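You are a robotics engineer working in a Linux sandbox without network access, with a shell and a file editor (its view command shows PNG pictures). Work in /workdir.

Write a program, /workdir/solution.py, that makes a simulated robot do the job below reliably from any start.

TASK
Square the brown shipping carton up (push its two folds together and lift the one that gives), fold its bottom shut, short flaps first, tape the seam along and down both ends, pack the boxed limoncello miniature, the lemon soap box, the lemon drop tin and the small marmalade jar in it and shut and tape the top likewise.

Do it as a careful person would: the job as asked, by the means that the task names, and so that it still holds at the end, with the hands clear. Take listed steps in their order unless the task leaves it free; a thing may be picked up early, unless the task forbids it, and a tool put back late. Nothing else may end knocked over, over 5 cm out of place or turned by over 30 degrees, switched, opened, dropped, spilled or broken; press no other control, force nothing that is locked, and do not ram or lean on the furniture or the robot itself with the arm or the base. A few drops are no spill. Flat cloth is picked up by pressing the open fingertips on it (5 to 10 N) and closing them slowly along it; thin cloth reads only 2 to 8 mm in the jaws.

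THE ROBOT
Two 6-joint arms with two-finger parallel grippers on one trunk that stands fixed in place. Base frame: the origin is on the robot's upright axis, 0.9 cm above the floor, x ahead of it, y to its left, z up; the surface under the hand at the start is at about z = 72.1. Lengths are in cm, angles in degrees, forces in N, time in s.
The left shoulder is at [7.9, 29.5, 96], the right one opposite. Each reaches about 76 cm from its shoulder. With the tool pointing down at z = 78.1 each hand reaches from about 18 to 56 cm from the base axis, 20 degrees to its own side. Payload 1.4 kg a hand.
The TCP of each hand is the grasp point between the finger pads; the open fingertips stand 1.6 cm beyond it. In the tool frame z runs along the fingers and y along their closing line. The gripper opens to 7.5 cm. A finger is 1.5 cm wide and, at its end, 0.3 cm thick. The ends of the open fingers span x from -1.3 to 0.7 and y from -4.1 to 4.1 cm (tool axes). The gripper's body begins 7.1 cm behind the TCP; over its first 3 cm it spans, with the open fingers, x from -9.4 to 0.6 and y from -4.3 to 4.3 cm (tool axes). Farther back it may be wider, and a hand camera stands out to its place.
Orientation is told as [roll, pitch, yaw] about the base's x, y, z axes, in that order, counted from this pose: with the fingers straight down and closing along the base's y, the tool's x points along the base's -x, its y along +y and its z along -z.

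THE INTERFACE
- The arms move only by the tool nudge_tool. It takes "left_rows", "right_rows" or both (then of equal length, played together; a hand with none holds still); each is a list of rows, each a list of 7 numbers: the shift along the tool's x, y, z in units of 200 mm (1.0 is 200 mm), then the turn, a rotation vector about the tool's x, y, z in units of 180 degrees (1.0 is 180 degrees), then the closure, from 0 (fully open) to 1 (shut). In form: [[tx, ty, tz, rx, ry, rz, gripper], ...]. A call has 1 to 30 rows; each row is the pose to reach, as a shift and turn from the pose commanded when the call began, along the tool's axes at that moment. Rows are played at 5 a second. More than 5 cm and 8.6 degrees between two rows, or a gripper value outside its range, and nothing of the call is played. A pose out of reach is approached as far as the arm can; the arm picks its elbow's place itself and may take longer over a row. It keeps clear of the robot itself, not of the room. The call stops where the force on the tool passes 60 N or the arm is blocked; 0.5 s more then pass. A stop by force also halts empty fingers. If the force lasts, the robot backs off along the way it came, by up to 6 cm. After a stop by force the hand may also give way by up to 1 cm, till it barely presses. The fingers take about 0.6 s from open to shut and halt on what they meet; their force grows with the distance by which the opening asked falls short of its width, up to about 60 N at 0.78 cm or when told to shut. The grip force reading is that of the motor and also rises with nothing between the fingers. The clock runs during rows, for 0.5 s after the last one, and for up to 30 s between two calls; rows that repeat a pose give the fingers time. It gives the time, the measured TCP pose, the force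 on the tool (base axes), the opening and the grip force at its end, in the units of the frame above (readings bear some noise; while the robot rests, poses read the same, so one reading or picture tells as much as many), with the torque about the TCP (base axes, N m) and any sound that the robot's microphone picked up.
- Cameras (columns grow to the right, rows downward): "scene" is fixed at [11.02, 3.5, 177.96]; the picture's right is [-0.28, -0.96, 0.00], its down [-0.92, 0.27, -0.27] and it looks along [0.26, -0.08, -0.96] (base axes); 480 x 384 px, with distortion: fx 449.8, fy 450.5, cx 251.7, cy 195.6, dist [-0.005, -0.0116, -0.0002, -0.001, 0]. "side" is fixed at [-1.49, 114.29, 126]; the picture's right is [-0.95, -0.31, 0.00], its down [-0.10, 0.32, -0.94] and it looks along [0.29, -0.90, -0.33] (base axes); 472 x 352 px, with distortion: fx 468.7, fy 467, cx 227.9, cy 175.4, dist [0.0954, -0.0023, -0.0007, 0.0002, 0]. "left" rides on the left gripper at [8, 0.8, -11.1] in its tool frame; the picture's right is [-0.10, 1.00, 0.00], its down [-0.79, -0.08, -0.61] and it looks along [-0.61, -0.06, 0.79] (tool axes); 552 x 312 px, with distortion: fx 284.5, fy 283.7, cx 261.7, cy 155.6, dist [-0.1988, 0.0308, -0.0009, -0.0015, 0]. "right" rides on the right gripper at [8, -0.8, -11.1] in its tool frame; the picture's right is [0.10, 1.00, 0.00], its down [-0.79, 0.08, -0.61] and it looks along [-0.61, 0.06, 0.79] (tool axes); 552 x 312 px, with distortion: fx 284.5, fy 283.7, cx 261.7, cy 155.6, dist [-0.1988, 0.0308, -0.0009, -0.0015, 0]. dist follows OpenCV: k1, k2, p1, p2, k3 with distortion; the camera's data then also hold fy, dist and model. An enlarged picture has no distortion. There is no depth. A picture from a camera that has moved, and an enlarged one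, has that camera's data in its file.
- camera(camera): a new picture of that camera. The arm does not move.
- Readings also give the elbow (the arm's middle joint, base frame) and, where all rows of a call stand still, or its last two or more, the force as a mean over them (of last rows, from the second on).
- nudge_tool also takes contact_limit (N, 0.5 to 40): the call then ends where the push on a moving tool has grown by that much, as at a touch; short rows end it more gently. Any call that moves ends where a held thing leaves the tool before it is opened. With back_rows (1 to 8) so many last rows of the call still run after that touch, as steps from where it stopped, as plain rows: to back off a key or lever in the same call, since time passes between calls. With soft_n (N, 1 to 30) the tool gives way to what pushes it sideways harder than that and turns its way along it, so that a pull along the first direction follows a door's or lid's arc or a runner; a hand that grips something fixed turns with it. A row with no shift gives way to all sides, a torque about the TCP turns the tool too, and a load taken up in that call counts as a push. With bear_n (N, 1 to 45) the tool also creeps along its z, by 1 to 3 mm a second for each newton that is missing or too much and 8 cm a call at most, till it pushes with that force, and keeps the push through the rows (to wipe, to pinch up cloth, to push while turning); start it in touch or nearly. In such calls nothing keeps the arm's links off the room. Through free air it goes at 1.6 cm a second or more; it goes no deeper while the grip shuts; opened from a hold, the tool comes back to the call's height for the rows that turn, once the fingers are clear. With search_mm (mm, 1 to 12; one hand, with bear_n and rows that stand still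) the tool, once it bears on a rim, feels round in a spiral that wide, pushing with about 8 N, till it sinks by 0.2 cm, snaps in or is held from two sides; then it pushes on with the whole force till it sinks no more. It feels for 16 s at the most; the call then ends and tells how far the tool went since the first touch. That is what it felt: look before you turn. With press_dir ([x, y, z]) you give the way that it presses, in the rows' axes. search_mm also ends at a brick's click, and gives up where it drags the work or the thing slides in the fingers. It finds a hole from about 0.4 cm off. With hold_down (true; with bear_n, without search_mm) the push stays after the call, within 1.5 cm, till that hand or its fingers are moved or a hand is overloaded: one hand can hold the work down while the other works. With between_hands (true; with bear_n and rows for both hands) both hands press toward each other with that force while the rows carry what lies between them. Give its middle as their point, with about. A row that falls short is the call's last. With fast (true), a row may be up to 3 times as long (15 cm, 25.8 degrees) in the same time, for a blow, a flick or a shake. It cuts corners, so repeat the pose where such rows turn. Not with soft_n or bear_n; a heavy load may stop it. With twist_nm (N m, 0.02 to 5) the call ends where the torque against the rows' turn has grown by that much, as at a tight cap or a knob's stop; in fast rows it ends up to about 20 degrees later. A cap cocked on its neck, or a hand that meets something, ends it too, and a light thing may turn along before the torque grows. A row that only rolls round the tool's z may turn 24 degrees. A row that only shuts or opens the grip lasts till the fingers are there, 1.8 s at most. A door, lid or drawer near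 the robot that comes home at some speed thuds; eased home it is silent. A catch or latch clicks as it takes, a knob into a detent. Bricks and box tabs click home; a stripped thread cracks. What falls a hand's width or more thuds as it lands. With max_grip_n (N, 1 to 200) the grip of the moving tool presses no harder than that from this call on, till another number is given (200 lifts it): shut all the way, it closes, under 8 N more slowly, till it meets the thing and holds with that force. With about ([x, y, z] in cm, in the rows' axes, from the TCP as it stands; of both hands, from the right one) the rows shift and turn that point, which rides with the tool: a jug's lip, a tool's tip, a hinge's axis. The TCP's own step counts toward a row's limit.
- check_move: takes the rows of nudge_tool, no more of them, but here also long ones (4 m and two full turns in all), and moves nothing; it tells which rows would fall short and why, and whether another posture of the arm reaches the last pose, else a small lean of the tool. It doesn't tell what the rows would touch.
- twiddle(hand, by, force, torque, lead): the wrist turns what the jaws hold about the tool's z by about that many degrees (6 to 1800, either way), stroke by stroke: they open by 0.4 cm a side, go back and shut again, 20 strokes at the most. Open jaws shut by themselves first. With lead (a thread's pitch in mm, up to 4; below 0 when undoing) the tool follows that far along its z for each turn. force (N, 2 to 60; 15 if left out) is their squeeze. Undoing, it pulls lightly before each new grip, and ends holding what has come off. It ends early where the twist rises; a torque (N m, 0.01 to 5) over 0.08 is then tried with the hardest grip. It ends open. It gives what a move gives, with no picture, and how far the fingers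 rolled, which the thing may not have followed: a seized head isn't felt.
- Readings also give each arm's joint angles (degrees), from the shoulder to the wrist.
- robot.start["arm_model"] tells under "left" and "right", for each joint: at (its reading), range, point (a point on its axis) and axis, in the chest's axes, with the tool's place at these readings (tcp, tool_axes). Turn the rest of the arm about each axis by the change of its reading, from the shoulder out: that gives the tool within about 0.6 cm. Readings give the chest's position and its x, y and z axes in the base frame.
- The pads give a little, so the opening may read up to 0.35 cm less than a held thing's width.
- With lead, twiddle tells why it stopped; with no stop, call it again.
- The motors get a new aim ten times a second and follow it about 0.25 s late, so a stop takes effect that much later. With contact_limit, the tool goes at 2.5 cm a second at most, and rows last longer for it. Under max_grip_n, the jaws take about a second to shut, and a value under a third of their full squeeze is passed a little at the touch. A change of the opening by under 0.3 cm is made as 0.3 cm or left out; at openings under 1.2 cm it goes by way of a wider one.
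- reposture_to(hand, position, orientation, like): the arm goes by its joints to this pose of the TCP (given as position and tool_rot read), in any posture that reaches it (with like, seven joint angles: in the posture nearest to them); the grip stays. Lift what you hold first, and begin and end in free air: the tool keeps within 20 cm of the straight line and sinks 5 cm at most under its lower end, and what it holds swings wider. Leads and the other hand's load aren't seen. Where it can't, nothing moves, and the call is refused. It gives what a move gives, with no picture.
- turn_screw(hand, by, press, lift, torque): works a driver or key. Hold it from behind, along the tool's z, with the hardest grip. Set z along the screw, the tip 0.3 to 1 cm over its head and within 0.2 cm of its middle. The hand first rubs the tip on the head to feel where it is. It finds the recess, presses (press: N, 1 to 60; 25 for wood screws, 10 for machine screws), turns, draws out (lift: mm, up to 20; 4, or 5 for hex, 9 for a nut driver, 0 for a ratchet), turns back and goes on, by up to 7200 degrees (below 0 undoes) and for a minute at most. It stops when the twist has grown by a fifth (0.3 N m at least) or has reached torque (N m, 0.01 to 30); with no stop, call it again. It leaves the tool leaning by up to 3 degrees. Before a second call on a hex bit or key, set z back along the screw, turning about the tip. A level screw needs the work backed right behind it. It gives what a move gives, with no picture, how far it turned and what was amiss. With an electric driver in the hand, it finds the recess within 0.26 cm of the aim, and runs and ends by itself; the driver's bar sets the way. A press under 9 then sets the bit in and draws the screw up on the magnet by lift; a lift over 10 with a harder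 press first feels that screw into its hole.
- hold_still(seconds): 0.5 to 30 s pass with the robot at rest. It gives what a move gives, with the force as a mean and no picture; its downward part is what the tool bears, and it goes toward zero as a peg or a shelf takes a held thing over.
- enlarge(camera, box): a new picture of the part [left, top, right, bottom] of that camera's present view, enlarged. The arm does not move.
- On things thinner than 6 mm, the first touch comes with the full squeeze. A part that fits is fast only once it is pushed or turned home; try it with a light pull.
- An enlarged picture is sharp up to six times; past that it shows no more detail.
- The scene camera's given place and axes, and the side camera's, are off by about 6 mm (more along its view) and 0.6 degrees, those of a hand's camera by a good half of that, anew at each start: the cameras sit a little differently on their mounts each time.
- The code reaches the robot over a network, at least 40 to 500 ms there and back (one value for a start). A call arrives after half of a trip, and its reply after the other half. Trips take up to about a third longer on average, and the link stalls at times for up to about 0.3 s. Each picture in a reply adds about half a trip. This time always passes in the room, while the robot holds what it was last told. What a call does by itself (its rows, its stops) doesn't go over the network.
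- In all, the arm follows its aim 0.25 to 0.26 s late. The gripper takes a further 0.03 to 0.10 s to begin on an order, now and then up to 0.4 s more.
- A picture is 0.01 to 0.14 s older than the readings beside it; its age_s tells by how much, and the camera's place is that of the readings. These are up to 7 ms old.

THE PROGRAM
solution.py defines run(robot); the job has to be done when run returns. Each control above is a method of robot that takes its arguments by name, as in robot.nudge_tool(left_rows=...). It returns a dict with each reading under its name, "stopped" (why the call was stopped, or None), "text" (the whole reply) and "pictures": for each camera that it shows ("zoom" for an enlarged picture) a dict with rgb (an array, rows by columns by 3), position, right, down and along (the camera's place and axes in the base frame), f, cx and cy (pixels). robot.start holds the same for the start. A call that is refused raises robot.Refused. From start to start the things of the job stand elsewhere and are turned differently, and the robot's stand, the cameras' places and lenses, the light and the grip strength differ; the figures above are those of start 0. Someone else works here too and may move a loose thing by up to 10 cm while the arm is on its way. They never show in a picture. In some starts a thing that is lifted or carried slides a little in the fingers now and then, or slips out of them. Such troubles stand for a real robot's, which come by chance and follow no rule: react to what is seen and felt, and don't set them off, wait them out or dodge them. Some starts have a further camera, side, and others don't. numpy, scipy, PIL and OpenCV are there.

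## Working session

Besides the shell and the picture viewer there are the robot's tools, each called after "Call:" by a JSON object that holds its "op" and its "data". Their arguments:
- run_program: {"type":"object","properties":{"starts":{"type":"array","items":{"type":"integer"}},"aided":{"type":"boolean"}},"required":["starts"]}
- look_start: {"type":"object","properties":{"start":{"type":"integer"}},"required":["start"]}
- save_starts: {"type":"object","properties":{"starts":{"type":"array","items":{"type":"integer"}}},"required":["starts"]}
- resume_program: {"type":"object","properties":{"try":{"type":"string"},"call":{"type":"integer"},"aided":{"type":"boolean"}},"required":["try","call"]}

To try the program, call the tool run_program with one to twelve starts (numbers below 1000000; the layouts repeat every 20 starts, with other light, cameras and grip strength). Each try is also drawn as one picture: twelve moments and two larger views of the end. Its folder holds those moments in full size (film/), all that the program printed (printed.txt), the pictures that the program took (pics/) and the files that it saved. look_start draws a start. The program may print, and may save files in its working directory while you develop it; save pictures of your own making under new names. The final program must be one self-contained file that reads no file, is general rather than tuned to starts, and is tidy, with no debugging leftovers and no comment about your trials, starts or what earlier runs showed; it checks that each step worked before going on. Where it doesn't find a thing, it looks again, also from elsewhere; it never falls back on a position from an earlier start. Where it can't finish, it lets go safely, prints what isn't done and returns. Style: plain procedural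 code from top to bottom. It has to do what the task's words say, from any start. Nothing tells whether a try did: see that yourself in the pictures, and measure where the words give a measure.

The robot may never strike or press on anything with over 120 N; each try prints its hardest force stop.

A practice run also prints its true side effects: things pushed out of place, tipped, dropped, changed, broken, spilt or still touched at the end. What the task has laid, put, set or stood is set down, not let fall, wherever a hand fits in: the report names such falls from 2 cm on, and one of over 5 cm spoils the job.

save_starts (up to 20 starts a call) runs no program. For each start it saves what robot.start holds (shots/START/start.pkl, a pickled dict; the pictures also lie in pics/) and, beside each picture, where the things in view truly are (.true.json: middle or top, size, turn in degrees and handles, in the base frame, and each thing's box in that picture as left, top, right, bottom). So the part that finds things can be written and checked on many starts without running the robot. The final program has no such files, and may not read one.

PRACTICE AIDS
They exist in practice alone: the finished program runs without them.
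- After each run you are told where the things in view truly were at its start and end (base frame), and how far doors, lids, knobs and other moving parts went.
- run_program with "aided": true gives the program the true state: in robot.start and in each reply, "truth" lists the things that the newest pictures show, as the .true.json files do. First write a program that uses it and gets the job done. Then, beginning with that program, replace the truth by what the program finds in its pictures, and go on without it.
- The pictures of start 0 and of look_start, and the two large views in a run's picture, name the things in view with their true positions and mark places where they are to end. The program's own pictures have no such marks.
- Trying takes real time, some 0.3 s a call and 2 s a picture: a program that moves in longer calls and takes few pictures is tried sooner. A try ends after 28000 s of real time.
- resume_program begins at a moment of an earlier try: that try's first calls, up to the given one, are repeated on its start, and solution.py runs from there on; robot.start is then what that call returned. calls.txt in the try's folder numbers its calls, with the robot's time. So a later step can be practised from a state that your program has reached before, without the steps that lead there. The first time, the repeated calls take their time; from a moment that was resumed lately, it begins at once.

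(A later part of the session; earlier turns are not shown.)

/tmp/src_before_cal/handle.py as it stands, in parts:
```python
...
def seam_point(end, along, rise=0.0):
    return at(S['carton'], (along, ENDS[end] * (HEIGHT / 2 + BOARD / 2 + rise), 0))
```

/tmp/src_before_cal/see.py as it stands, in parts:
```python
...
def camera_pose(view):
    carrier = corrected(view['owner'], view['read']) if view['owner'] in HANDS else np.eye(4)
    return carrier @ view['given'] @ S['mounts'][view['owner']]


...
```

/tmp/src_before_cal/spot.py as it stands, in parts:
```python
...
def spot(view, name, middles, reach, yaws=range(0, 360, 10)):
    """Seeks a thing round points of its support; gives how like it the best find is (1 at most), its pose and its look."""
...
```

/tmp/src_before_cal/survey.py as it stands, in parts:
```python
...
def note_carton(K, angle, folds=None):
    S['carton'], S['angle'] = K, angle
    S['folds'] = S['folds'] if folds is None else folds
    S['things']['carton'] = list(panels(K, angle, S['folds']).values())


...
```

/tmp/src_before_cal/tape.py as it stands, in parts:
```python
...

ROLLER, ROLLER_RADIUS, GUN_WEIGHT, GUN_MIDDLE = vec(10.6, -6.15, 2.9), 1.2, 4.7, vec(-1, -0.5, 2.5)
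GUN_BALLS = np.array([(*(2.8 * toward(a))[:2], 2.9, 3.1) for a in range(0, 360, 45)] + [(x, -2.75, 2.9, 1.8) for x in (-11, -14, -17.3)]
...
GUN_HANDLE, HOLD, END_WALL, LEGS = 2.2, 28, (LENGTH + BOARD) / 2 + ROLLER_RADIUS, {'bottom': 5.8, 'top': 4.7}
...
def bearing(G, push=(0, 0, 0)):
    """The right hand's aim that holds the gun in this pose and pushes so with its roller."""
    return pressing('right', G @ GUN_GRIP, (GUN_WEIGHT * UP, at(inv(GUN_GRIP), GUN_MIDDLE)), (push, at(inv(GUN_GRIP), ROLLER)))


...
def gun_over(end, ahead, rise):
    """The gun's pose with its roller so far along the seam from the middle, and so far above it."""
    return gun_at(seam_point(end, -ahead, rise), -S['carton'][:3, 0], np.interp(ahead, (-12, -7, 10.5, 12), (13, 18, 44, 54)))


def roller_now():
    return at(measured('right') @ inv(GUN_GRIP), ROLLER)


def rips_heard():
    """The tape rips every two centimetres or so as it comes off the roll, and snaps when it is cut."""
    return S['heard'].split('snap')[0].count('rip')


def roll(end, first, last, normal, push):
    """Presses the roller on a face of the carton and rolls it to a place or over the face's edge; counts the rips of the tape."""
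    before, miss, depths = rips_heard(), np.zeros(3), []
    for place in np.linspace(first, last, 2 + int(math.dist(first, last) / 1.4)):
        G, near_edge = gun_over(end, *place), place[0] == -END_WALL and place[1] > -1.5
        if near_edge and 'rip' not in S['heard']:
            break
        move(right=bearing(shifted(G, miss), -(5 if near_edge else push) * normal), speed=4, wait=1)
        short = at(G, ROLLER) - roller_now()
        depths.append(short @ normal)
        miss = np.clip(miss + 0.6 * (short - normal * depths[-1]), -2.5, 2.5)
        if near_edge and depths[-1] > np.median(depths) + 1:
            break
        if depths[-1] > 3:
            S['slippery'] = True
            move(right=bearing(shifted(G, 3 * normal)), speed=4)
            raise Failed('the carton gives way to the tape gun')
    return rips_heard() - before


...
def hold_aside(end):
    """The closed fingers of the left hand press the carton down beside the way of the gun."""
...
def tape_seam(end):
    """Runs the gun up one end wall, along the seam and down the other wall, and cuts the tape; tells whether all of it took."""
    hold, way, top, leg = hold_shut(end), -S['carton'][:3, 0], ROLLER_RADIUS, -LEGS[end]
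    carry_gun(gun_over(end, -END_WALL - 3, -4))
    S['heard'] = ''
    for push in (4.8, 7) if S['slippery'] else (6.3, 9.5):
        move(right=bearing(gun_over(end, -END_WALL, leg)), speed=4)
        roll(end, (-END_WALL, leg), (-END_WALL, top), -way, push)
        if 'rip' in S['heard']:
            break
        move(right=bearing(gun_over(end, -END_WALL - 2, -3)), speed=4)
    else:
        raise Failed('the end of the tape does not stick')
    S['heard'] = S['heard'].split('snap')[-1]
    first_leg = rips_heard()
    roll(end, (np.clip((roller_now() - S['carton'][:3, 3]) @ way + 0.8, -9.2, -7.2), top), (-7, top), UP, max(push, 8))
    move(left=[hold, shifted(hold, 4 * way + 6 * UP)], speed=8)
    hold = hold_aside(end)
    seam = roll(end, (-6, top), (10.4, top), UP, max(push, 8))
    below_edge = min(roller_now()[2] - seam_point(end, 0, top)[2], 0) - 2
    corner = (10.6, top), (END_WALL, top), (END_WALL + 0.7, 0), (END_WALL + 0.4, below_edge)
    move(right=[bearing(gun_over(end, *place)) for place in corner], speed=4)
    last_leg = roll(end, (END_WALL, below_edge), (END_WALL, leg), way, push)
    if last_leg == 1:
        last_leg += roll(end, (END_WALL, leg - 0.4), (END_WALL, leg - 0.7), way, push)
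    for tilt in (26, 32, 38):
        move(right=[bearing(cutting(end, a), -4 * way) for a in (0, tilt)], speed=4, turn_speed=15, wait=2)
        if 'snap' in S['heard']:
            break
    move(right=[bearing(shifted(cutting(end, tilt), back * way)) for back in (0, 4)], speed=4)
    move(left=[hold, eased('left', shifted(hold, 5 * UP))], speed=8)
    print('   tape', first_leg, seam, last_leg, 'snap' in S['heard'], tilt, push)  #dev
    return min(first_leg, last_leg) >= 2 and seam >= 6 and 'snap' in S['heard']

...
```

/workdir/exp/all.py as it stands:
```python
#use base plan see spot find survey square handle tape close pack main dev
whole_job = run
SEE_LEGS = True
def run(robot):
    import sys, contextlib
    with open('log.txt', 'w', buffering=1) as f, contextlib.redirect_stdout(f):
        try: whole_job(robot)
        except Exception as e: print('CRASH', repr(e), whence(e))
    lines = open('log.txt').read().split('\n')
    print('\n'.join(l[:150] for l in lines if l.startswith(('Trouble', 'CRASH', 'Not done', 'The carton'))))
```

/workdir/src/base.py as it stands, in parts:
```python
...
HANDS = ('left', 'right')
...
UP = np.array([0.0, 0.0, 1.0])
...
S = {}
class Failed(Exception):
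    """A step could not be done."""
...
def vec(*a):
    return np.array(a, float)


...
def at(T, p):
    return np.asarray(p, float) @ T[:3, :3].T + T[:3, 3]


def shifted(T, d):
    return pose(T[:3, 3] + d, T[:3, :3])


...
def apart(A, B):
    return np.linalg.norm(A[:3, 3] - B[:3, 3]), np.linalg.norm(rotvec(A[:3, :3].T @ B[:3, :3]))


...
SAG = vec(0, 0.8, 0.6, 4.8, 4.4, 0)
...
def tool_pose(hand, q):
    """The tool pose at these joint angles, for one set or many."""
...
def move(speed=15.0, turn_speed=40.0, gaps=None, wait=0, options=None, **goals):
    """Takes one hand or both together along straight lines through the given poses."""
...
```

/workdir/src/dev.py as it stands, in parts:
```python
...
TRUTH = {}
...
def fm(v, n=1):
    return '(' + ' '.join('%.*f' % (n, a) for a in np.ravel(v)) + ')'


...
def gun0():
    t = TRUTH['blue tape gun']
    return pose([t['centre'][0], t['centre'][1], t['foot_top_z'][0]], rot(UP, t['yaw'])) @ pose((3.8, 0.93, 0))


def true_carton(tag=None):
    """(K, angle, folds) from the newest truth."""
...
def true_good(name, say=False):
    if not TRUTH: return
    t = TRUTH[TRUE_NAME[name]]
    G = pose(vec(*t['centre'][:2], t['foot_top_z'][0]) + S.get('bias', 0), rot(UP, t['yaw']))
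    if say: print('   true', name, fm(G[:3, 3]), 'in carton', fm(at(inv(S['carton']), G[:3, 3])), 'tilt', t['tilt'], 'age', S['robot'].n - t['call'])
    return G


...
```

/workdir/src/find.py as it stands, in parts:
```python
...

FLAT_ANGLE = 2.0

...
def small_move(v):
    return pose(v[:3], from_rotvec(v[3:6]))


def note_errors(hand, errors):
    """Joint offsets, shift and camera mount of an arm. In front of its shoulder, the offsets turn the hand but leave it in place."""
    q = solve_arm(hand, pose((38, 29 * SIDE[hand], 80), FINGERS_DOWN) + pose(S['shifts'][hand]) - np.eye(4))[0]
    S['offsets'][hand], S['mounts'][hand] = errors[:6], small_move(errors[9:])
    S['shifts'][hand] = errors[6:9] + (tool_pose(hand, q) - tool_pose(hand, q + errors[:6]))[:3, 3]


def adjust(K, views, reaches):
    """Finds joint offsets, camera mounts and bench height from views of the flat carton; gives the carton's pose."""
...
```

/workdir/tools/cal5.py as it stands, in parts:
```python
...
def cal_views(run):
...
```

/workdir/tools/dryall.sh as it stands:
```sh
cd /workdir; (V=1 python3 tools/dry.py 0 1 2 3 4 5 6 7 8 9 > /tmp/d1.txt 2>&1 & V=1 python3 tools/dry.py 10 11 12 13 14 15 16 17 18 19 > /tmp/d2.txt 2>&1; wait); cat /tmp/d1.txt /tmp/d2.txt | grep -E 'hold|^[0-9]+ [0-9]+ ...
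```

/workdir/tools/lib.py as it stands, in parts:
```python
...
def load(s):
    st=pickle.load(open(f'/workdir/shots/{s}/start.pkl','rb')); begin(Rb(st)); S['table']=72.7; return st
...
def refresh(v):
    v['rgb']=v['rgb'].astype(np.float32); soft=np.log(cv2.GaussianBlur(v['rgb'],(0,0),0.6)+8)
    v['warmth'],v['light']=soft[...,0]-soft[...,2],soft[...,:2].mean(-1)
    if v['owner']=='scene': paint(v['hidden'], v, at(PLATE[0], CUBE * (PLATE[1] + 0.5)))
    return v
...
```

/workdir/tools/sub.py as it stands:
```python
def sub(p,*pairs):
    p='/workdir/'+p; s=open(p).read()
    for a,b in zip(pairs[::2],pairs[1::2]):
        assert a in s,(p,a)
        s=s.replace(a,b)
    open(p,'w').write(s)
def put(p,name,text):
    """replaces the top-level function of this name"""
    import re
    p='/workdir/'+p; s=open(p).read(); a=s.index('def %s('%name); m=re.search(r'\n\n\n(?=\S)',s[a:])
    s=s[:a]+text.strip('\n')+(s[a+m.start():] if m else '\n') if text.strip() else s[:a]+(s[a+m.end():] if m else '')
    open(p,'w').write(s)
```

```bash
cd /workdir && cat > /tmp/e.py <<'E'
exec(open('tools/sub.py').read())
put('src/find.py','note_errors','''def note_errors(hand, errors):
    """Joint offsets, shift and camera mount of an arm. At its home posture, the offsets turn the hand but leave it in place."""
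    S['offsets'][hand], S['mounts'][hand] = errors[:6], small_move(errors[9:])
    S['shifts'][hand] = errors[6:9] + (tool_pose(hand, HOME_POSTURE) - tool_pose(hand, HOME_POSTURE + errors[:6]))[:3, 3]
''')
sub('src/find.py',"FLAT_ANGLE = 2.0","FLAT_ANGLE, HOME_POSTURE = 2.0, vec(0, 31, 107, 42, 90, 0)")
E
python3 /tmp/e.py; cat > /tmp/c11.py <<'E'
import os; os.environ['OMP_NUM_THREADS']=os.environ['OPENBLAS_NUM_THREADS']='1'
__name__='x'
exec(open('/workdir/tools/cal5.py').read())
run=sys.argv[1]; NEW=SAG.copy(); SAG[:]=(0,2.5,.3,4.5,3,0)
V=cal_views(run); K=S['carton']; Kt=true_carton()[0]
def errs():
    out={}
    for f in sorted(glob.glob('/workdir/runs/%s/close_*.pkl'%run)):
        v,name,before,T,tab=pickle.load(open(f,'rb'))
        if name in out and name!='gun': continue
        TRUTH.update(T); t=gun0() if name=='gun' else true_good(name)
        refresh(v); v['pose']=camera_pose(v)
        score,G,_=spot(v,name,[before[:3,3]+(S['table']-tab)*UP],3)
        if score>(0.6 if name=='gun' else 0.5) and apart(t,before)[0]<3: out[name]=(G[:2,3]-t[:2,3]-(S['carton']-Kt)[:2,3]*0)
    v=V[-1]; v['pose']=camera_pose(v); sc={}
    return out
a=errs(); e0=K[:3,3]-Kt[:3,3]
SAG[:]=NEW; S['offsets']=dict.fromkeys(HANDS,np.zeros(6)); S['mounts']={c:np.eye(4) for c in S['mounts']}
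for reaches in ((45, 20, 8, 3, 2), (6, 3, 2, 2)): K=adjust(K,V,reaches)
b=errs()
print(run,fm(e0),fm(K[:3,3]-Kt[:3,3]),' '.join(n[:3]+fm(a[n])+fm(b[n]) for n in a if n in b))
E
ls -d runs/107_* | xargs -n1 basename | xargs -P 2 -n1 python3 /tmp/c11.py 2>&1 | grep -v calibrated | cut -c1-220
```

```text
107_start103 (-0.3 -0.1 -0.4) (-0.1 -0.1 -0.5) gun(-0.4 -0.2)(0.1 -0.4) lim(-0.4 -0.1)(-0.2 -0.1) soa(-0.1 0.0)(0.1 0.1) jar(-0.0 -0.1)(-0.1 0.1) tin(-0.5 -0.3)(-0.2 -0.2)
107_start107 (-0.3 0.5 -0.4) (-0.2 -0.1 -0.5) gun(0.2 0.6)(0.1 -0.4) lim(-1.2 0.9)(-0.3 0.2) soa(-1.4 1.1)(-0.3 0.2) jar(-0.7 0.4)(0.1 0.3) tin(-1.2 0.7)(-0.4 -0.1)
107_start109 (-0.0 1.0 -0.5) (-0.2 -0.1 -0.4) gun(1.0 0.5)(-0.2 -0.4) lim(-0.6 1.1)(-0.0 -0.0) soa(-0.9 0.9)(-0.3 -0.0) jar(-0.8 1.3)(0.1 0.2) tin(-0.8 1.3)(-0.3 -0.1)
107_start108 (-1.3 -0.6 -0.1) (-0.1 -0.2 -0.4) gun(-2.0 -0.6)(-0.0 -0.3)
107_start112 (-0.5 -0.1 -0.6) (-0.1 -0.1 -0.5) gun(-0.5 -0.1)(0.0 -0.3) lim(-0.3 -0.1)(-0.1 0.0) soa(-0.6 -0.0)(-0.3 0.1) jar(-0.5 -0.1)(-0.2 0.1) tin(-0.3 0.4)(0.0 0.6)
107_start110 (-1.4 -0.4 -0.1) (-0.2 -0.1 -0.5) gun(-1.3 -0.7)(-0.0 -0.4) lim(-0.8 -0.2)(-0.3 0.0) soa(-0.6 -0.1)(-0.2 0.1) jar(-1.1 0.0)(-0.4 0.5) tin(-1.0 -0.2)(0.1 0.5)
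107_start113 (0.4 0.6 -0.5) (-0.3 -0.0 -0.3) gun(1.1 0.5)(-0.0 -0.3) lim(-0.1 1.0)(0.1 0.2) soa(-0.4 0.9)(-0.5 0.0) jar(-0.1 0.7)(-0.2 0.2) tin(0.1 0.7)(-0.2 0.2)
107_start114 (-0.3 0.2 -0.3) (-0.1 0.1 -0.3) gun(-0.4 0.1)(-0.2 -0.1) lim(-0.4 -0.2)(-0.4 -0.3) soa(-0.3 -0.2)(-0.2 -0.1) jar(-0.4 -0.2)(-0.3 -0.2) tin(0.0 0.3)(0.3 0.3)
107_start116 (1.0 0.6 -0.3) (-0.4 0.1 -0.5) gun(1.7 0.5)(-0.1 -0.3) lim(0.5 0.8)(-0.4 0.0) soa(0.4 0.7)(-0.5 0.3) jar(0.5 0.9)(-0.4 -0.1) tin(0.3 0.6)(-0.3 -0.1)
107_start115 (0.0 1.0 -0.6) (-0.1 -0.1 -0.6) gun(0.6 1.2)(-0.1 -0.5) lim(-1.6 1.5)(-0.2 -0.1) soa(-1.6 1.7)(0.1 -0.1) jar(-1.1 1.3)(-0.2 -0.1) tin(-1.0 1.7)(-0.1 -0.0)
107_start118 (0.1 -0.2 -0.6) (-0.3 -0.0 -0.3) 
107_start117 (-0.2 -1.2 -0.7) (-0.1 -0.1 -0.4) gun(-1.7 -2.1)(-0.4 -0.4) lim(0.7 0.2)(0.2 0.8) soa(1.3 -0.5)(-0.2 0.1) jar(1.5 -1.3)(-0.1 0.1) tin(1.7 -1.7)(-0.3 0.1)
```

```bash
cd /workdir && cat > /tmp/e.py <<'E'
exec(open('tools/sub.py').read())
put('src/tape.py','roll','''def roll(end, first, last, normal, push):
    """Presses the roller on a face of the carton and rolls it to a place or over the face's edge; tells how deep it ran."""
    miss, depths = np.zeros(3), []
    for place in np.linspace(first, last, 2 + int(math.dist(first, last) / 1.4)):
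        G, near_edge = gun_over(end, *place), abs(place[0]) > 9.5 and place[1] > -1.5
        if near_edge and 'rip' not in S['heard']:
            break
        move(right=bearing(shifted(G, miss), -(5 if near_edge else push) * normal), speed=4, wait=1)
        short = at(G, ROLLER) - roller_now()
        depths.append(short @ normal)
        miss = np.clip(miss + 0.6 * (short - normal * depths[-1]), -2.5, 2.5)
        if near_edge and depths[-1] > np.median(depths) + 1:
            break
        if depths[-1] > 3:
            S['slippery'] = True
            move(right=bearing(shifted(G, 3 * normal)), speed=4)
            raise Failed('the carton gives way to the tape gun')
    return np.median(depths)
''')
sub('src/tape.py',
"        roll(end, (-END_WALL, leg), (-END_WALL, top), -way, push)","        depth = roll(end, (-END_WALL, leg), (-END_WALL, top), -way, push)",
"    first_leg = rips_heard()\n","    first_leg = rips_heard()\n    note_carton(shifted(S['carton'], np.clip(depth - ROLLER_GIVE, -1, 1.5) * way), S['angle'])\n",
'''    hold = hold_aside(end)
    seam = roll(end, (-6, top), (10.4, top), UP, max(push, 8))
    below_edge = min(roller_now()[2] - seam_point(end, 0, top)[2], 0) - 2
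    corner = (10.6, top), (END_WALL, top), (END_WALL + 0.7, 0), (END_WALL + 0.4, below_edge)
    move(right=[bearing(gun_over(end, *place)) for place in corner], speed=4)
    last_leg = roll(end, (END_WALL, below_edge), (END_WALL, leg), way, push)
    if last_leg == 1:
        last_leg += roll(end, (END_WALL, leg - 0.4), (END_WALL, leg - 0.7), way, push)
''','''    hold, before = hold_aside(end), rips_heard()
    roll(end, (-6, top), (10.3, top), UP, max(push, 8))
    seam, drop = rips_heard() - before, seam_point(end, 0, top)[2] - roller_now()[2]
    below_edge = -2 - np.clip(drop, 0, 1)
    corner = (10.6, top), (END_WALL, top), (END_WALL + 0.7, 0), (END_WALL + 0.4, below_edge)
    move(right=[bearing(gun_over(end, *place)) for place in (corner if drop < 2 else corner[-1:])], speed=4)
    before = rips_heard() - (drop >= 2)
    roll(end, (END_WALL, below_edge), (END_WALL, leg), way, push)
    if rips_heard() == before + 1:
        roll(end, (END_WALL, leg - 0.4), (END_WALL, leg - 0.7), way, push)
    last_leg = rips_heard() - before
''',
"ROLLER, ROLLER_RADIUS, GUN_WEIGHT, GUN_MIDDLE = vec(10.6, -6.15, 2.9), 1.2, 4.7,","ROLLER, ROLLER_RADIUS, ROLLER_GIVE, GUN_WEIGHT, GUN_MIDDLE = vec(10.6, -6.15, 2.9), 1.2, 0.45, 4.7,")
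E
python3 /tmp/e.py; python3 tools/build.py exp/all.py && bash tools/dryall.sh 2>&1 | cut -c1-210
```

```text
2.9/0.83/11.9 2.7/0.97/7.7 2.9/0.85/12.6 2.7/1.00/8.5 0 34s 658 lay_carton.r(-0.1,10) bend.r(0.2,23) 
2.9/0.82/11.9 2.6/0.95/8.1 2.8/0.82/12.9 2.4/1.00/9.2 1 27s 641 lay_carton.r(0.1,4) plan_carry.r(1.3,7) bend.r(0.2,24) bend_over.r(0.8,4) 
2.9/0.82/12.1 2.7/0.95/8.2 2.8/0.83/12.9 2.4/1.00/9.2 2 29s 668 lay_carton.r(0.1,6) bend.r(0.2,28) 
2.9/0.83/11.8 2.7/0.97/7.7 2.9/0.83/13.1 2.7/0.95/8.2 3 27s 696 bend.r(0.6,5) lay_carton.r(-0.1,9) bend.r(0.2,23) bend_over.r(1.7,7) 
2.9/0.83/11.8 2.7/0.97/7.7 2.9/0.84/12.8 2.7/1.00/8.2 4 32s 700 bend.r(0.6,5) lay_carton.r(-0.1,9) bend.r(0.2,21) 
2.9/0.83/11.9 2.7/0.97/7.7 2.9/0.84/12.9 2.7/0.98/8.3 5 35s 684 bend.r(1.2,7) bend.r(0.6,7) lay_carton.r(-0.2,10) bend.r(0.2,20) 
2.9/0.84/11.8 2.5/1.00/8.0 2.9/0.82/13.3 2.6/0.91/8.3 6 30s 691 lay_carton.r(0.3,4) bend.r(0.2,21) 
2.9/0.83/11.7 2.7/0.97/7.7 2.9/0.84/12.6 2.7/1.00/8.1 7 33s 707 bend.r(0.6,6) lay_carton.r(-0.1,8) bend.r(0.2,20) 
2.9/0.83/11.9 2.7/0.97/7.7 2.9/0.84/12.8 2.7/0.98/8.2 8 33s 701 bend.r(1.2,7) bend.r(0.6,6) lay_carton.r(-0.1,10) bend.r(0.2,22) 
2.9/0.84/11.8 2.7/0.97/7.5 2.9/0.85/12.7 2.7/1.00/8.3 9 30s 667 lay_carton.r(-0.0,11) bend.r(0.2,23) 
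2.9/0.83/11.9 2.7/0.99/7.8 2.9/0.84/12.8 2.7/1.00/8.2 10 32s 702 bend.r(0.6,6) lay_carton.r(-0.3,13) bend.r(0.2,22) bend_over.r(1.7,6) 
2.9/0.83/11.8 2.7/0.97/7.7 2.9/0.84/12.8 2.7/1.00/8.2 11 32s 735 bend.r(1.2,6) bend.r(0.6,6) lay_carton.r(-0.1,9) bend.r(0.2,21) 
2.8/0.68/13.9 1.8/0.76/9.0 2.8/0.84/12.8 2.4/1.00/9.1 12 25s 613 plan_carry.r(2.1,4) swing_gun.r(7.1,3) lay_carton.r(-1.0,5) bend.r(0.2,25) bend_over.r(0.3,6) swing_gun.r(7.1,3) 
2.8/0.81/12.4 2.4/0.85/8.7 2.8/0.84/12.8 2.7/1.00/9.9 13 25s 625 plan_carry.r(2.1,5) lay_carton.r(-0.5,6) bend.r(0.2,26) 
2.9/0.84/11.7 2.7/0.97/7.5 2.9/0.83/12.9 2.3/1.00/7.4 14 30s 701 lay_carton.r(-0.0,10) bend.r(0.2,21) 
2.9/0.83/11.9 2.7/0.99/7.7 2.9/0.84/12.9 2.7/1.00/8.2 15 32s 721 lay_carton.r(-0.3,14) bend.r(0.2,23) 
2.9/0.83/11.9 2.6/1.00/8.1 2.9/0.82/13.2 2.6/0.91/8.3 16 30s 691 lay_carton.r(0.1,4) bend.r(0.2,23) bend_over.r(1.7,7) 
2.9/0.83/11.9 2.7/0.97/7.7 2.9/0.84/12.9 2.7/1.00/8.2 17 35s 721 lay_carton.r(-0.1,10) bend.r(0.2,23) 
2.9/0.83/11.9 2.6/1.00/8.1 2.8/0.84/12.7 2.7/1.00/9.9 18 31s 619 lay_carton.r(0.2,4) bend.r(0.2,22) 
2.9/0.83/11.9 2.7/0.97/7.7 2.9/0.84/12.8 2.7/1.00/8.2 19 30s 683 bend.r(1.2,7) bend.r(0.6,7) lay_carton.r(-0.1,10) bend.r(0.2,20) 
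```

Call:
{"op": "run_program", "data": {"starts": [128,137,138,135,130,120,121,122,124,125,126,131], "aided": true}}

```text
start 128: the program ran to its end; ended at 2219 s after 1115 calls; force stops 0; side effects: none; picture: runs/110_start128/film.png
truly, at the start (base frame, cm): boxed limoncello miniature middle [41.7, 19.5, 75.3], turned 72.0 degrees; brown shipping carton inside top [29.7, -14.3, 80.4], turned -13.0 degrees; lemon soap box middle [49.7, 16.3, 74.9], turned 72.0 degrees; lemon drop tin middle [30.0, 19.0, 74.7], turned 69.0 degrees; small marmalade jar middle [33.4, 27.6, 75.6], turned 69.0 degrees; terracotta tile middle [40.9, 64.7, 73.0], turned 85.0 degrees; brown shipping carton left bottom flap middle [25.4, -17.4, 73.4], turned to 0.0 degrees (shut 90.0, open 0.0); brown shipping carton left wall middle [27.3, -9.1, 73.4], turned to 2.0 degrees (shut 90.0, open 0.0); brown shipping carton front bottom flap middle [28.7, -18.6, 72.7], turned to 0.0 degrees (shut 90.0, open 0.0); brown shipping carton left top flap middle [29.3, -0.9, 73.4], turned to 0.0 degrees (shut 90.0, open 0.0); brown shipping carton back bottom flap middle [43.3, -22.0, 73.7], turned to 0.0 degrees (shut 90.0, open 0.0); brown shipping carton back wall middle [45.4, -13.3, 73.7], turned to 178.0 degrees (shut 90.0, open 0.0); brown shipping carton front top flap middle [32.8, -1.3, 72.7], turned to 0.0 degrees (shut 90.0, open 0.0); brown shipping carton back top flap middle [47.4, -4.7, 73.7], turned to 0.0 degrees (shut 90.0, open 0.0); folded blue t-shirt middle [60.2, 62.2, 77.7], turned -95.0 degrees; folded blue t-shirt middle [60.2, 61.7, 75.6], turned -93.0 degrees
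truly, at the end (base frame, cm): brown shipping carton middle [52.8, -7.6, 77.8], turned -44.0 degrees; boxed limoncello miniature middle [49.6, -7.7, 75.2], turned 137.0 degrees; brown shipping carton inside top [47.5, -13.2, 73.3], turned -44.0 degrees; lemon drop tin middle [43.5, -10.7, 77.8], turned 65.0 degrees
truly, parts that move: brown shipping carton left bottom flap turns from 90 (shut) to 0 (open) degrees: 0 at the start, -0.8 to 155.4 on the way, 89.7 at the end; brown shipping carton left wall turns from 90 (shut) to 0 (open) degrees: 2 at the start, 2 to 135 on the way, 87.5 at the end; brown shipping carton front bottom flap turns from 90 (shut) to 0 (open) degrees: 0 at the start, -2.3 to 90.3 on the way, 90 at the end; brown shipping carton left top flap turns from 90 (shut) to 0 (open) degrees: 0 at the start, -55 to 105.5 on the way, 90 at the end; brown shipping carton back bottom flap turns from 90 (shut) to 0 (open) degrees: 0 at the start, -3.5 to 90.3 on the way, 90 at the end; brown shipping carton back wall turns from 90 (shut) to 0 (open) degrees: 178 at the start, 45 to 178 on the way, 92.5 at the end; brown shipping carton front top flap turns from 90 (shut) to 0 (open) degrees: 0 at the start, -2.9 to 90.3 on the way, 90.3 at the end; brown shipping carton back top flap turns from 90 (shut) to 0 (open) degrees: 0 at the start, -7.3 to 90.3 on the way, 90.3 at the end
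[ WARN:0@1611.150] global loadsave.cpp:1063 imwrite_ Unsupported depth image for selected encoder is fallbacked to CV_8U.
Trouble: a thing slipped out of the right hand
Trouble: the gun is not to be seen
Trouble: the gun is not to be seen
Trouble: the gun is not to be seen
Trouble: the gun is not to be seen
Trouble: the gun is not to be seen
Not done: put the tape gun back

start 137: the program ran to its end; ended at 2059 s after 953 calls; force stops 0; side effects: none; picture: runs/110_start137/film.png
truly, at the start (base frame, cm): boxed limoncello miniature middle [29.3, 21.7, 74.9], turned -64.0 degrees; brown shipping carton inside top [33.3, -11.3, 79.9], turned 14.0 degrees; lemon soap box middle [22.0, 18.5, 74.4], turned -64.0 degrees; lemon drop tin middle [36.4, 29.9, 74.4], turned -67.0 degrees; small marmalade jar middle [40.2, 21.2, 74.9], turned -67.0 degrees; brown shipping carton left wall middle [28.8, -7.8, 72.9], turned to 2.0 degrees (shut 90.0, open 0.0); brown shipping carton left bottom flap middle [30.9, -16.1, 72.9], turned to 0.0 degrees (shut 90.0, open 0.0); brown shipping carton front bottom flap middle [34.4, -15.6, 72.3], turned to 0.0 degrees (shut 90.0, open 0.0); brown shipping carton left top flap middle [26.7, 0.4, 72.9], turned to 0.0 degrees (shut 90.0, open 0.0); order board middle [31.0, 22.4, 72.5], turned -67.0 degrees; brown shipping carton front top flap middle [30.0, 1.6, 72.3], turned to 0.0 degrees (shut 90.0, open 0.0); brown shipping carton back wall middle [46.8, -3.3, 73.2], turned to 178.0 degrees (shut 90.0, open 0.0); brown shipping carton back bottom flap middle [49.0, -11.9, 73.2], turned to 0.0 degrees (shut 90.0, open 0.0); brown shipping carton back top flap middle [44.6, 5.3, 73.2], turned to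 0.0 degrees (shut 90.0, open 0.0); brown shipping carton right top flap middle [48.1, 5.8, 72.5], turned to -0.0 degrees (shut 90.0, open 0.0); blue tape gun middle [46.6, -44.2, 75.0], turned 16.0 degrees
truly, at the end (base frame, cm): brown shipping carton middle [48.4, -20.7, 77.3], turned -75.0 degrees; boxed limoncello miniature middle [21.3, 15.5, 74.9], turned -68.0 degrees; brown shipping carton inside top [40.9, -22.7, 72.9], turned -75.0 degrees; lemon soap box middle [15.6, 16.3, 74.1], turned -68.0 degrees; lemon drop tin middle [35.9, 29.7, 74.4], turned -67.0 degrees; small marmalade jar middle [39.7, 20.9, 74.9], turned -67.0 degrees; brown shipping carton back top flap middle [33.6, -25.3, 86.2], turned to -0.6 degrees (shut 90.0, open 0.0); brown shipping carton right top flap middle [44.4, -35.6, 85.3], turned to -28.5 degrees (shut 90.0, open 0.0); brown shipping carton front top flap middle [48.3, -20.8, 86.2], turned to 0.3 degrees (shut 90.0, open 0.0); brown shipping carton back wall middle [33.7, -25.2, 77.3], turned to 92.4 degrees (shut 90.0, open 0.0); brown shipping carton right wall middle [43.9, -33.8, 77.3], turned to 87.6 degrees (shut 90.0, open 0.0)
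truly, parts that move: brown shipping carton left wall turns from 90 (shut) to 0 (open) degrees: 2 at the start, 2 to 135 on the way, 87.6 at the end; brown shipping carton left bottom flap turns from 90 (shut) to 0 (open) degrees: 0 at the start, -0.6 to 160 on the way, 89.9 at the end; brown shipping carton front bottom flap turns from 90 (shut) to 0 (open) degrees: 0 at the start, -4.9 to 90.3 on the way, 90.2 at the end; brown shipping carton left top flap turns from 90 (shut) to 0 (open) degrees: 0 at the start, -57.2 to 0.4 on the way, -28.4 at the end; brown shipping carton front top flap turns from 90 (shut) to 0 (open) degrees: 0 at the start, -3.3 to 4.6 on the way, 0.3 at the end; brown shipping carton back wall turns from 90 (shut) to 0 (open) degrees: 178 at the start, 45 to 178 on the way, 92.4 at the end; brown shipping carton back bottom flap turns from 90 (shut) to 0 (open) degrees: 0 at the start, -4.7 to 90.3 on the way, 90.2 at the end; brown shipping carton back top flap turns from 90 (shut) to 0 (open) degrees: 0 at the start, -2.2 to 4.3 on the way, -0.6 at the end
[ WARN:0@1660.387] global loadsave.cpp:1063 imwrite_ Unsupported depth image for selected encoder is fallbacked to CV_8U.
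Trouble: a hand met something
Trouble: a hand met something
Trouble: the left hand cannot reach where it should go
Trouble: the left hand cannot reach where it should go
Not done: pack the goods, fold the top shut, tape the top, put the tape gun back

start 138: the program ran to its end; ended at 2687 s after 1268 calls; force stops 0; side effects: none; picture: runs/110_start138/film.png
truly, at the start (base frame, cm): brown shipping carton middle [29.6, -19.8, 72.7], turned -86.0 degrees; boxed limoncello miniature middle [35.6, 14.2, 75.1], turned -130.0 degrees; brown shipping carton inside top [25.1, -20.2, 80.3], turned -86.0 degrees; lemon soap box middle [29.4, 20.0, 74.7], turned -130.0 degrees; lemon drop tin middle [46.3, 10.1, 74.8], turned -133.0 degrees; small marmalade jar middle [40.4, 3.8, 75.4], turned -133.0 degrees; brown shipping carton back top flap middle [39.5, -34.2, 73.6], turned to 0.0 degrees (shut 90.0, open 0.0); order board middle [37.1, 12.8, 72.9], turned -133.0 degrees; brown shipping carton back wall middle [30.6, -34.8, 73.6], turned to 178.0 degrees (shut 90.0, open 0.0); brown shipping carton front top flap middle [38.4, -19.2, 72.7], turned to 0.0 degrees (shut 90.0, open 0.0); brown shipping carton left top flap middle [37.8, -15.7, 73.3], turned to 0.0 degrees (shut 90.0, open 0.0); brown shipping carton left wall middle [29.3, -16.3, 73.3], turned to 2.0 degrees (shut 90.0, open 0.0); brown shipping carton back bottom flap middle [21.8, -35.4, 73.6], turned to 0.0 degrees (shut 90.0, open 0.0); brown shipping carton front bottom flap middle [20.7, -20.5, 72.7], turned to 0.0 degrees (shut 90.0, open 0.0); brown shipping carton left bottom flap middle [20.9, -16.9, 73.3], turned to 0.0 degrees (shut 90.0, open 0.0); carton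 leaflet middle [66.7, -24.6, 85.8], turned -91.0 degrees
truly, at the end (base frame, cm): brown shipping carton middle [46.6, -12.8, 77.7], turned -48.0 degrees; boxed limoncello miniature middle [42.9, -13.3, 74.9], turned -48.0 degrees; brown shipping carton inside top [40.8, -17.9, 73.3], turned -48.0 degrees; lemon soap box middle [36.2, -14.3, 74.6], turned 131.0 degrees; lemon drop tin middle [37.1, -15.3, 77.5], turned -46.0 degrees; small marmalade jar middle [41.0, -19.9, 75.1], turned 136.0 degrees; brown shipping carton back top flap middle [38.0, -20.5, 82.8], turned to 90.3 degrees (shut 90.0, open 0.0); brown shipping carton right top flap middle [45.8, -23.4, 82.4], turned to 90.0 degrees (shut 90.0, open 0.0)
truly, parts that move: brown shipping carton back top flap turns from 90 (shut) to 0 (open) degrees: 0 at the start, -5.7 to 90.3 on the way, 90.3 at the end; brown shipping carton back wall turns from 90 (shut) to 0 (open) degrees: 178 at the start, 45 to 178 on the way, 90.4 at the end; brown shipping carton front top flap turns from 90 (shut) to 0 (open) degrees: 0 at the start, -4.6 to 90.3 on the way, 90.3 at the end; brown shipping carton left top flap turns from 90 (shut) to 0 (open) degrees: 0 at the start, -57.9 to 111 on the way, 90 at the end; brown shipping carton left wall turns from 90 (shut) to 0 (open) degrees: 2 at the start, 2 to 135 on the way, 89.6 at the end; brown shipping carton back bottom flap turns from 90 (shut) to 0 (open) degrees: 0 at the start, -4.3 to 90.3 on the way, 90 at the end; brown shipping carton front bottom flap turns from 90 (shut) to 0 (open) degrees: 0 at the start, -4.3 to 90.3 on the way, 90 at the end; brown shipping carton left bottom flap turns from 90 (shut) to 0 (open) degrees: 0 at the start,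 -1.2 to 155.4 on the way, 89.7 at the end
[ WARN:0@2330.012] global loadsave.cpp:1063 imwrite_ Unsupported depth image for selected encoder is fallbacked to CV_8U.
The carton is packed, and taped at both ends.

start 135: the program ran to its end; ended at 2146 s after 1185 calls; force stops 0; side effects: none; picture: runs/110_start135/film.png
truly, at the start (base frame, cm): brown shipping carton middle [49.6, -11.7, 72.2], turned -96.0 degrees; boxed limoncello miniature middle [62.2, 21.3, 74.7], turned 172.0 degrees; brown shipping carton inside top [45.1, -11.2, 79.9], turned -96.0 degrees; lemon soap box middle [63.9, 29.9, 74.3], turned 172.0 degrees; lemon drop tin middle [64.5, 9.8, 74.2], turned 169.0 degrees; small marmalade jar middle [55.7, 11.5, 74.8], turned 169.0 degrees; brown shipping carton front bottom flap middle [40.7, -10.8, 72.2], turned to 0.0 degrees (shut 90.0, open 0.0); brown shipping carton left bottom flap middle [41.5, -7.3, 72.8], turned to 0.0 degrees (shut 90.0, open 0.0); brown shipping carton back bottom flap middle [39.2, -25.7, 73.1], turned to 0.0 degrees (shut 90.0, open 0.0); brown shipping carton left wall middle [49.9, -8.2, 72.8], turned to 2.0 degrees (shut 90.0, open 0.0); brown shipping carton back wall middle [48.0, -26.6, 73.1], turned to 178.0 degrees (shut 90.0, open 0.0); brown shipping carton left top flap middle [58.4, -9.1, 72.8], turned to 0.0 degrees (shut 90.0, open 0.0); brown shipping carton front top flap middle [58.4, -12.6, 72.2], turned to 0.0 degrees (shut 90.0, open 0.0); brown shipping carton back top flap middle [56.9, -27.5, 73.1], turned to 0.0 degrees (shut 90.0, open 0.0); order board middle [61.8, 19.3, 72.4], turned 169.0 degrees
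truly, at the end (base frame, cm): brown shipping carton middle [53.3, -6.2, 77.2], turned -38.0 degrees; boxed limoncello miniature middle [50.2, -7.1, 74.7], turned -34.0 degrees; brown shipping carton inside top [48.6, -12.3, 72.8], turned -38.0 degrees; lemon soap box middle [43.2, -10.4, 74.3], turned -40.0 degrees; lemon drop tin middle [44.2, -10.3, 77.3], turned -22.0 degrees; small marmalade jar middle [48.7, -14.1, 74.4], turned 81.0 degrees
truly, parts that move: brown shipping carton front bottom flap turns from 90 (shut) to 0 (open) degrees: 0 at the start, -2.3 to 90.3 on the way, 90 at the end; brown shipping carton left bottom flap turns from 90 (shut) to 0 (open) degrees: 0 at the start, -0.5 to 153.4 on the way, 89.7 at the end; brown shipping carton back bottom flap turns from 90 (shut) to 0 (open) degrees: 0 at the start, -2.5 to 90.3 on the way, 90 at the end; brown shipping carton left wall turns from 90 (shut) to 0 (open) degrees: 2 at the start, 2 to 135 on the way, 88.5 at the end; brown shipping carton back wall turns from 90 (shut) to 0 (open) degrees: 178 at the start, 45 to 178 on the way, 91.5 at the end; brown shipping carton left top flap turns from 90 (shut) to 0 (open) degrees: 0 at the start, -50.4 to 111.7 on the way, 90 at the end; brown shipping carton front top flap turns from 90 (shut) to 0 (open) degrees: 0 at the start, -1.4 to 90.3 on the way, 90.3 at the end; brown shipping carton back top flap turns from 90 (shut) to 0 (open) degrees: 0 at the start, -2.2 to 90.3 on the way, 90.3 at the end
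[ WARN:0@1569.908] global loadsave.cpp:1063 imwrite_ Unsupported depth image for selected encoder is fallbacked to CV_8U.
Trouble: the arms would meet
Trouble: a thing slipped out of the right hand
The carton is packed, and taped at both ends.

start 130: the program ran to its end; ended at 2126 s after 1102 calls; force stops 0; side effects: none; picture: runs/110_start130/film.png
truly, at the start (base frame, cm): brown shipping carton middle [49.3, -6.8, 72.6], turned -31.0 degrees; boxed limoncello miniature middle [35.6, 30.7, 75.1], turned -175.0 degrees; brown shipping carton inside top [47.0, -10.6, 80.3], turned -31.0 degrees; lemon soap box middle [35.2, 39.7, 74.7], turned -175.0 degrees; lemon drop tin middle [40.8, 19.7, 74.7], turned -178.0 degrees; small marmalade jar middle [31.2, 19.3, 75.4], turned -178.0 degrees; brown shipping carton left bottom flap middle [41.9, -12.2, 73.2], turned to 0.0 degrees (shut 90.0, open 0.0); brown shipping carton front bottom flap middle [44.7, -14.3, 72.6], turned to 0.0 degrees (shut 90.0, open 0.0); brown shipping carton left wall middle [46.3, -4.9, 73.2], turned to 2.0 degrees (shut 90.0, open 0.0); order board middle [35.6, 28.6, 72.8], turned -178.0 degrees; brown shipping carton left top flap middle [50.8, 2.3, 73.2], turned to 0.0 degrees (shut 90.0, open 0.0); brown shipping carton front top flap middle [54.0, 0.8, 72.6], turned to 0.0 degrees (shut 90.0, open 0.0); brown shipping carton back bottom flap middle [57.5, -22.2, 73.5], turned to 0.0 degrees (shut 90.0, open 0.0); brown shipping carton back wall middle [62.1, -14.6, 73.5], turned to 178.0 degrees (shut 90.0, open 0.0); brown shipping carton back top flap middle [66.8, -7.0, 73.5], turned to 0.0 degrees (shut 90.0, open 0.0); brown shipping carton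 right top flap middle [69.5, -9.2, 72.8], turned to -0.0 degrees (shut 90.0, open 0.0)
truly, at the end (base frame, cm): brown shipping carton middle [53.8, -6.3, 77.6], turned -41.0 degrees; boxed limoncello miniature middle [50.5, -6.6, 74.9], turned 139.0 degrees; brown shipping carton inside top [48.8, -12.1, 73.2], turned -41.0 degrees; lemon soap box middle [43.6, -9.7, 74.6], turned 134.0 degrees; lemon drop tin middle [44.4, -10.2, 77.4], turned -121.0 degrees; small marmalade jar middle [47.1, -16.6, 75.4], turned -37.0 degrees
truly, parts that move: brown shipping carton left bottom flap turns from 90 (shut) to 0 (open) degrees: 0 at the start, -0.5 to 156 on the way, 89.7 at the end; brown shipping carton front bottom flap turns from 90 (shut) to 0 (open) degrees: 0 at the start, -3.1 to 90.3 on the way, 90 at the end; brown shipping carton left wall turns from 90 (shut) to 0 (open) degrees: 2 at the start, 2 to 135 on the way, 89.8 at the end; brown shipping carton left top flap turns from 90 (shut) to 0 (open) degrees: 0 at the start, -53.5 to 110.5 on the way, 90 at the end; brown shipping carton front top flap turns from 90 (shut) to 0 (open) degrees: 0 at the start, -2.9 to 90.3 on the way, 90.3 at the end; brown shipping carton back bottom flap turns from 90 (shut) to 0 (open) degrees: 0 at the start, -4.4 to 90.3 on the way, 90 at the end; brown shipping carton back wall turns from 90 (shut) to 0 (open) degrees: 178 at the start, 45 to 178 on the way, 90.2 at the end; brown shipping carton back top flap turns from 90 (shut) to 0 (open) degrees: 0 at the start, -5.4 to 90.3 on the way, 90.2 at the end
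[ WARN:0@1609.304] global loadsave.cpp:1063 imwrite_ Unsupported depth image for selected encoder is fallbacked to CV_8U.
The carton is packed, and taped at both ends.

start 120: the program ran to its end; ended at 2009 s after 1018 calls; force stops 0; side effects: none; picture: runs/110_start120/film.png
truly, at the start (base frame, cm): brown shipping carton middle [35.2, -8.7, 72.3], turned -103.0 degrees; boxed limoncello miniature middle [48.3, 17.9, 74.9], turned -18.0 degrees; brown shipping carton inside top [30.9, -7.7, 80.0], turned -103.0 degrees; lemon soap box middle [45.3, 10.3, 74.5], turned -18.0 degrees; lemon drop tin middle [47.3, 29.1, 74.5], turned -21.0 degrees; small marmalade jar middle [56.5, 25.5, 75.1], turned -21.0 degrees; brown shipping carton left wall middle [36.0, -5.3, 72.9], turned to 2.0 degrees (shut 90.0, open 0.0); brown shipping carton left bottom flap middle [27.8, -3.3, 72.9], turned to 0.0 degrees (shut 90.0, open 0.0); brown shipping carton front bottom flap middle [26.6, -6.6, 72.3], turned to 0.0 degrees (shut 90.0, open 0.0); brown shipping carton left top flap middle [44.3, -7.3, 72.9], turned to 0.0 degrees (shut 90.0, open 0.0); brown shipping carton front top flap middle [43.9, -10.8, 72.3], turned to 0.0 degrees (shut 90.0, open 0.0); brown shipping carton back wall middle [31.7, -23.3, 73.2], turned to 178.0 degrees (shut 90.0, open 0.0); brown shipping carton back bottom flap middle [23.1, -21.2, 73.2], turned to 0.0 degrees (shut 90.0, open 0.0); brown shipping carton back top flap middle [40.4, -25.4, 73.2], turned to 0.0 degrees (shut 90.0, open 0.0); terracotta tile middle [41.7, 62.7, 72.6], turned -98.0 degrees; order board middle [49.0, 19.7, 72.5], turned -21.0 degrees
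truly, at the end (base frame, cm): brown shipping carton middle [50.9, -8.4, 77.3], turned -45.0 degrees; boxed limoncello miniature middle [48.0, -8.7, 74.7], turned -44.0 degrees; brown shipping carton inside top [45.5, -13.8, 72.9], turned -45.0 degrees; lemon soap box middle [41.6, -11.0, 74.3], turned 135.0 degrees; lemon drop tin middle [41.4, -11.3, 77.4], turned -45.0 degrees; small marmalade jar middle [45.7, -16.2, 74.8], turned 18.0 degrees; brown shipping carton back top flap middle [43.2, -17.0, 82.4], turned to 90.3 degrees (shut 90.0, open 0.0)
truly, parts that move: brown shipping carton left wall turns from 90 (shut) to 0 (open) degrees: 2 at the start, 2 to 135 on the way, 87.5 at the end; brown shipping carton left bottom flap turns from 90 (shut) to 0 (open) degrees: 0 at the start, -0.8 to 153 on the way, 89.7 at the end; brown shipping carton front bottom flap turns from 90 (shut) to 0 (open) degrees: 0 at the start, -4.2 to 90.3 on the way, 90 at the end; brown shipping carton left top flap turns from 90 (shut) to 0 (open) degrees: 0 at the start, -54 to 111.9 on the way, 90 at the end; brown shipping carton front top flap turns from 90 (shut) to 0 (open) degrees: 0 at the start, -2.5 to 90.3 on the way, 90.3 at the end; brown shipping carton back wall turns from 90 (shut) to 0 (open) degrees: 178 at the start, 45 to 178 on the way, 92.5 at the end; brown shipping carton back bottom flap turns from 90 (shut) to 0 (open) degrees: 0 at the start, -4.4 to 90.3 on the way, 90 at the end; brown shipping carton back top flap turns from 90 (shut) to 0 (open) degrees: 0 at the start, -5.9 to 90.3 on the way, 90.3 at the end
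[ WARN:0@1515.730] global loadsave.cpp:1063 imwrite_ Unsupported depth image for selected encoder is fallbacked to CV_8U.
The carton is packed, and taped at both ends.

start 121: the program ran to its end; ended at 2055 s after 1081 calls; force stops 0; side effects: none; picture: runs/110_start121/film.png
truly, at the start (base frame, cm): brown shipping carton middle [41.6, -38.1, 73.7], turned -108.0 degrees; boxed limoncello miniature middle [50.9, -1.6, 76.3], turned 24.0 degrees; brown shipping carton inside top [37.3, -36.7, 81.4], turned -108.0 degrees; lemon soap box middle [54.2, -10.1, 75.9], turned 24.0 degrees; lemon drop tin middle [42.3, 7.2, 75.9], turned 21.0 degrees; small marmalade jar middle [51.4, 10.7, 76.3], turned 21.0 degrees; brown shipping carton left bottom flap middle [34.6, -32.1, 74.3], turned to 0.0 degrees (shut 90.0, open 0.0); brown shipping carton front bottom flap middle [33.1, -35.3, 73.7], turned to 0.0 degrees (shut 90.0, open 0.0); brown shipping carton left wall middle [42.7, -34.7, 74.3], turned to 2.0 degrees (shut 90.0, open 0.0); brown shipping carton back bottom flap middle [28.5, -49.5, 74.6], turned to 0.0 degrees (shut 90.0, open 0.0); terracotta tile middle [55.4, 40.3, 73.9], turned -101.0 degrees; brown shipping carton back wall middle [36.9, -52.3, 74.6], turned to 178.0 degrees (shut 90.0, open 0.0); brown shipping carton right bottom flap middle [27.8, -53.0, 73.9], turned to -0.0 degrees (shut 90.0, open 0.0); brown shipping carton left top flap middle [50.8, -37.4, 74.3], turned to 0.0 degrees (shut 90.0, open 0.0); brown shipping carton front top flap middle [50.0, -40.8, 73.7], turned to 0.0 degrees (shut 90.0, open 0.0); brown shipping carton right wall middle [35.8, -55.7, 73.9], turned to 2.0 degrees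 (shut 90.0, open 0.0)
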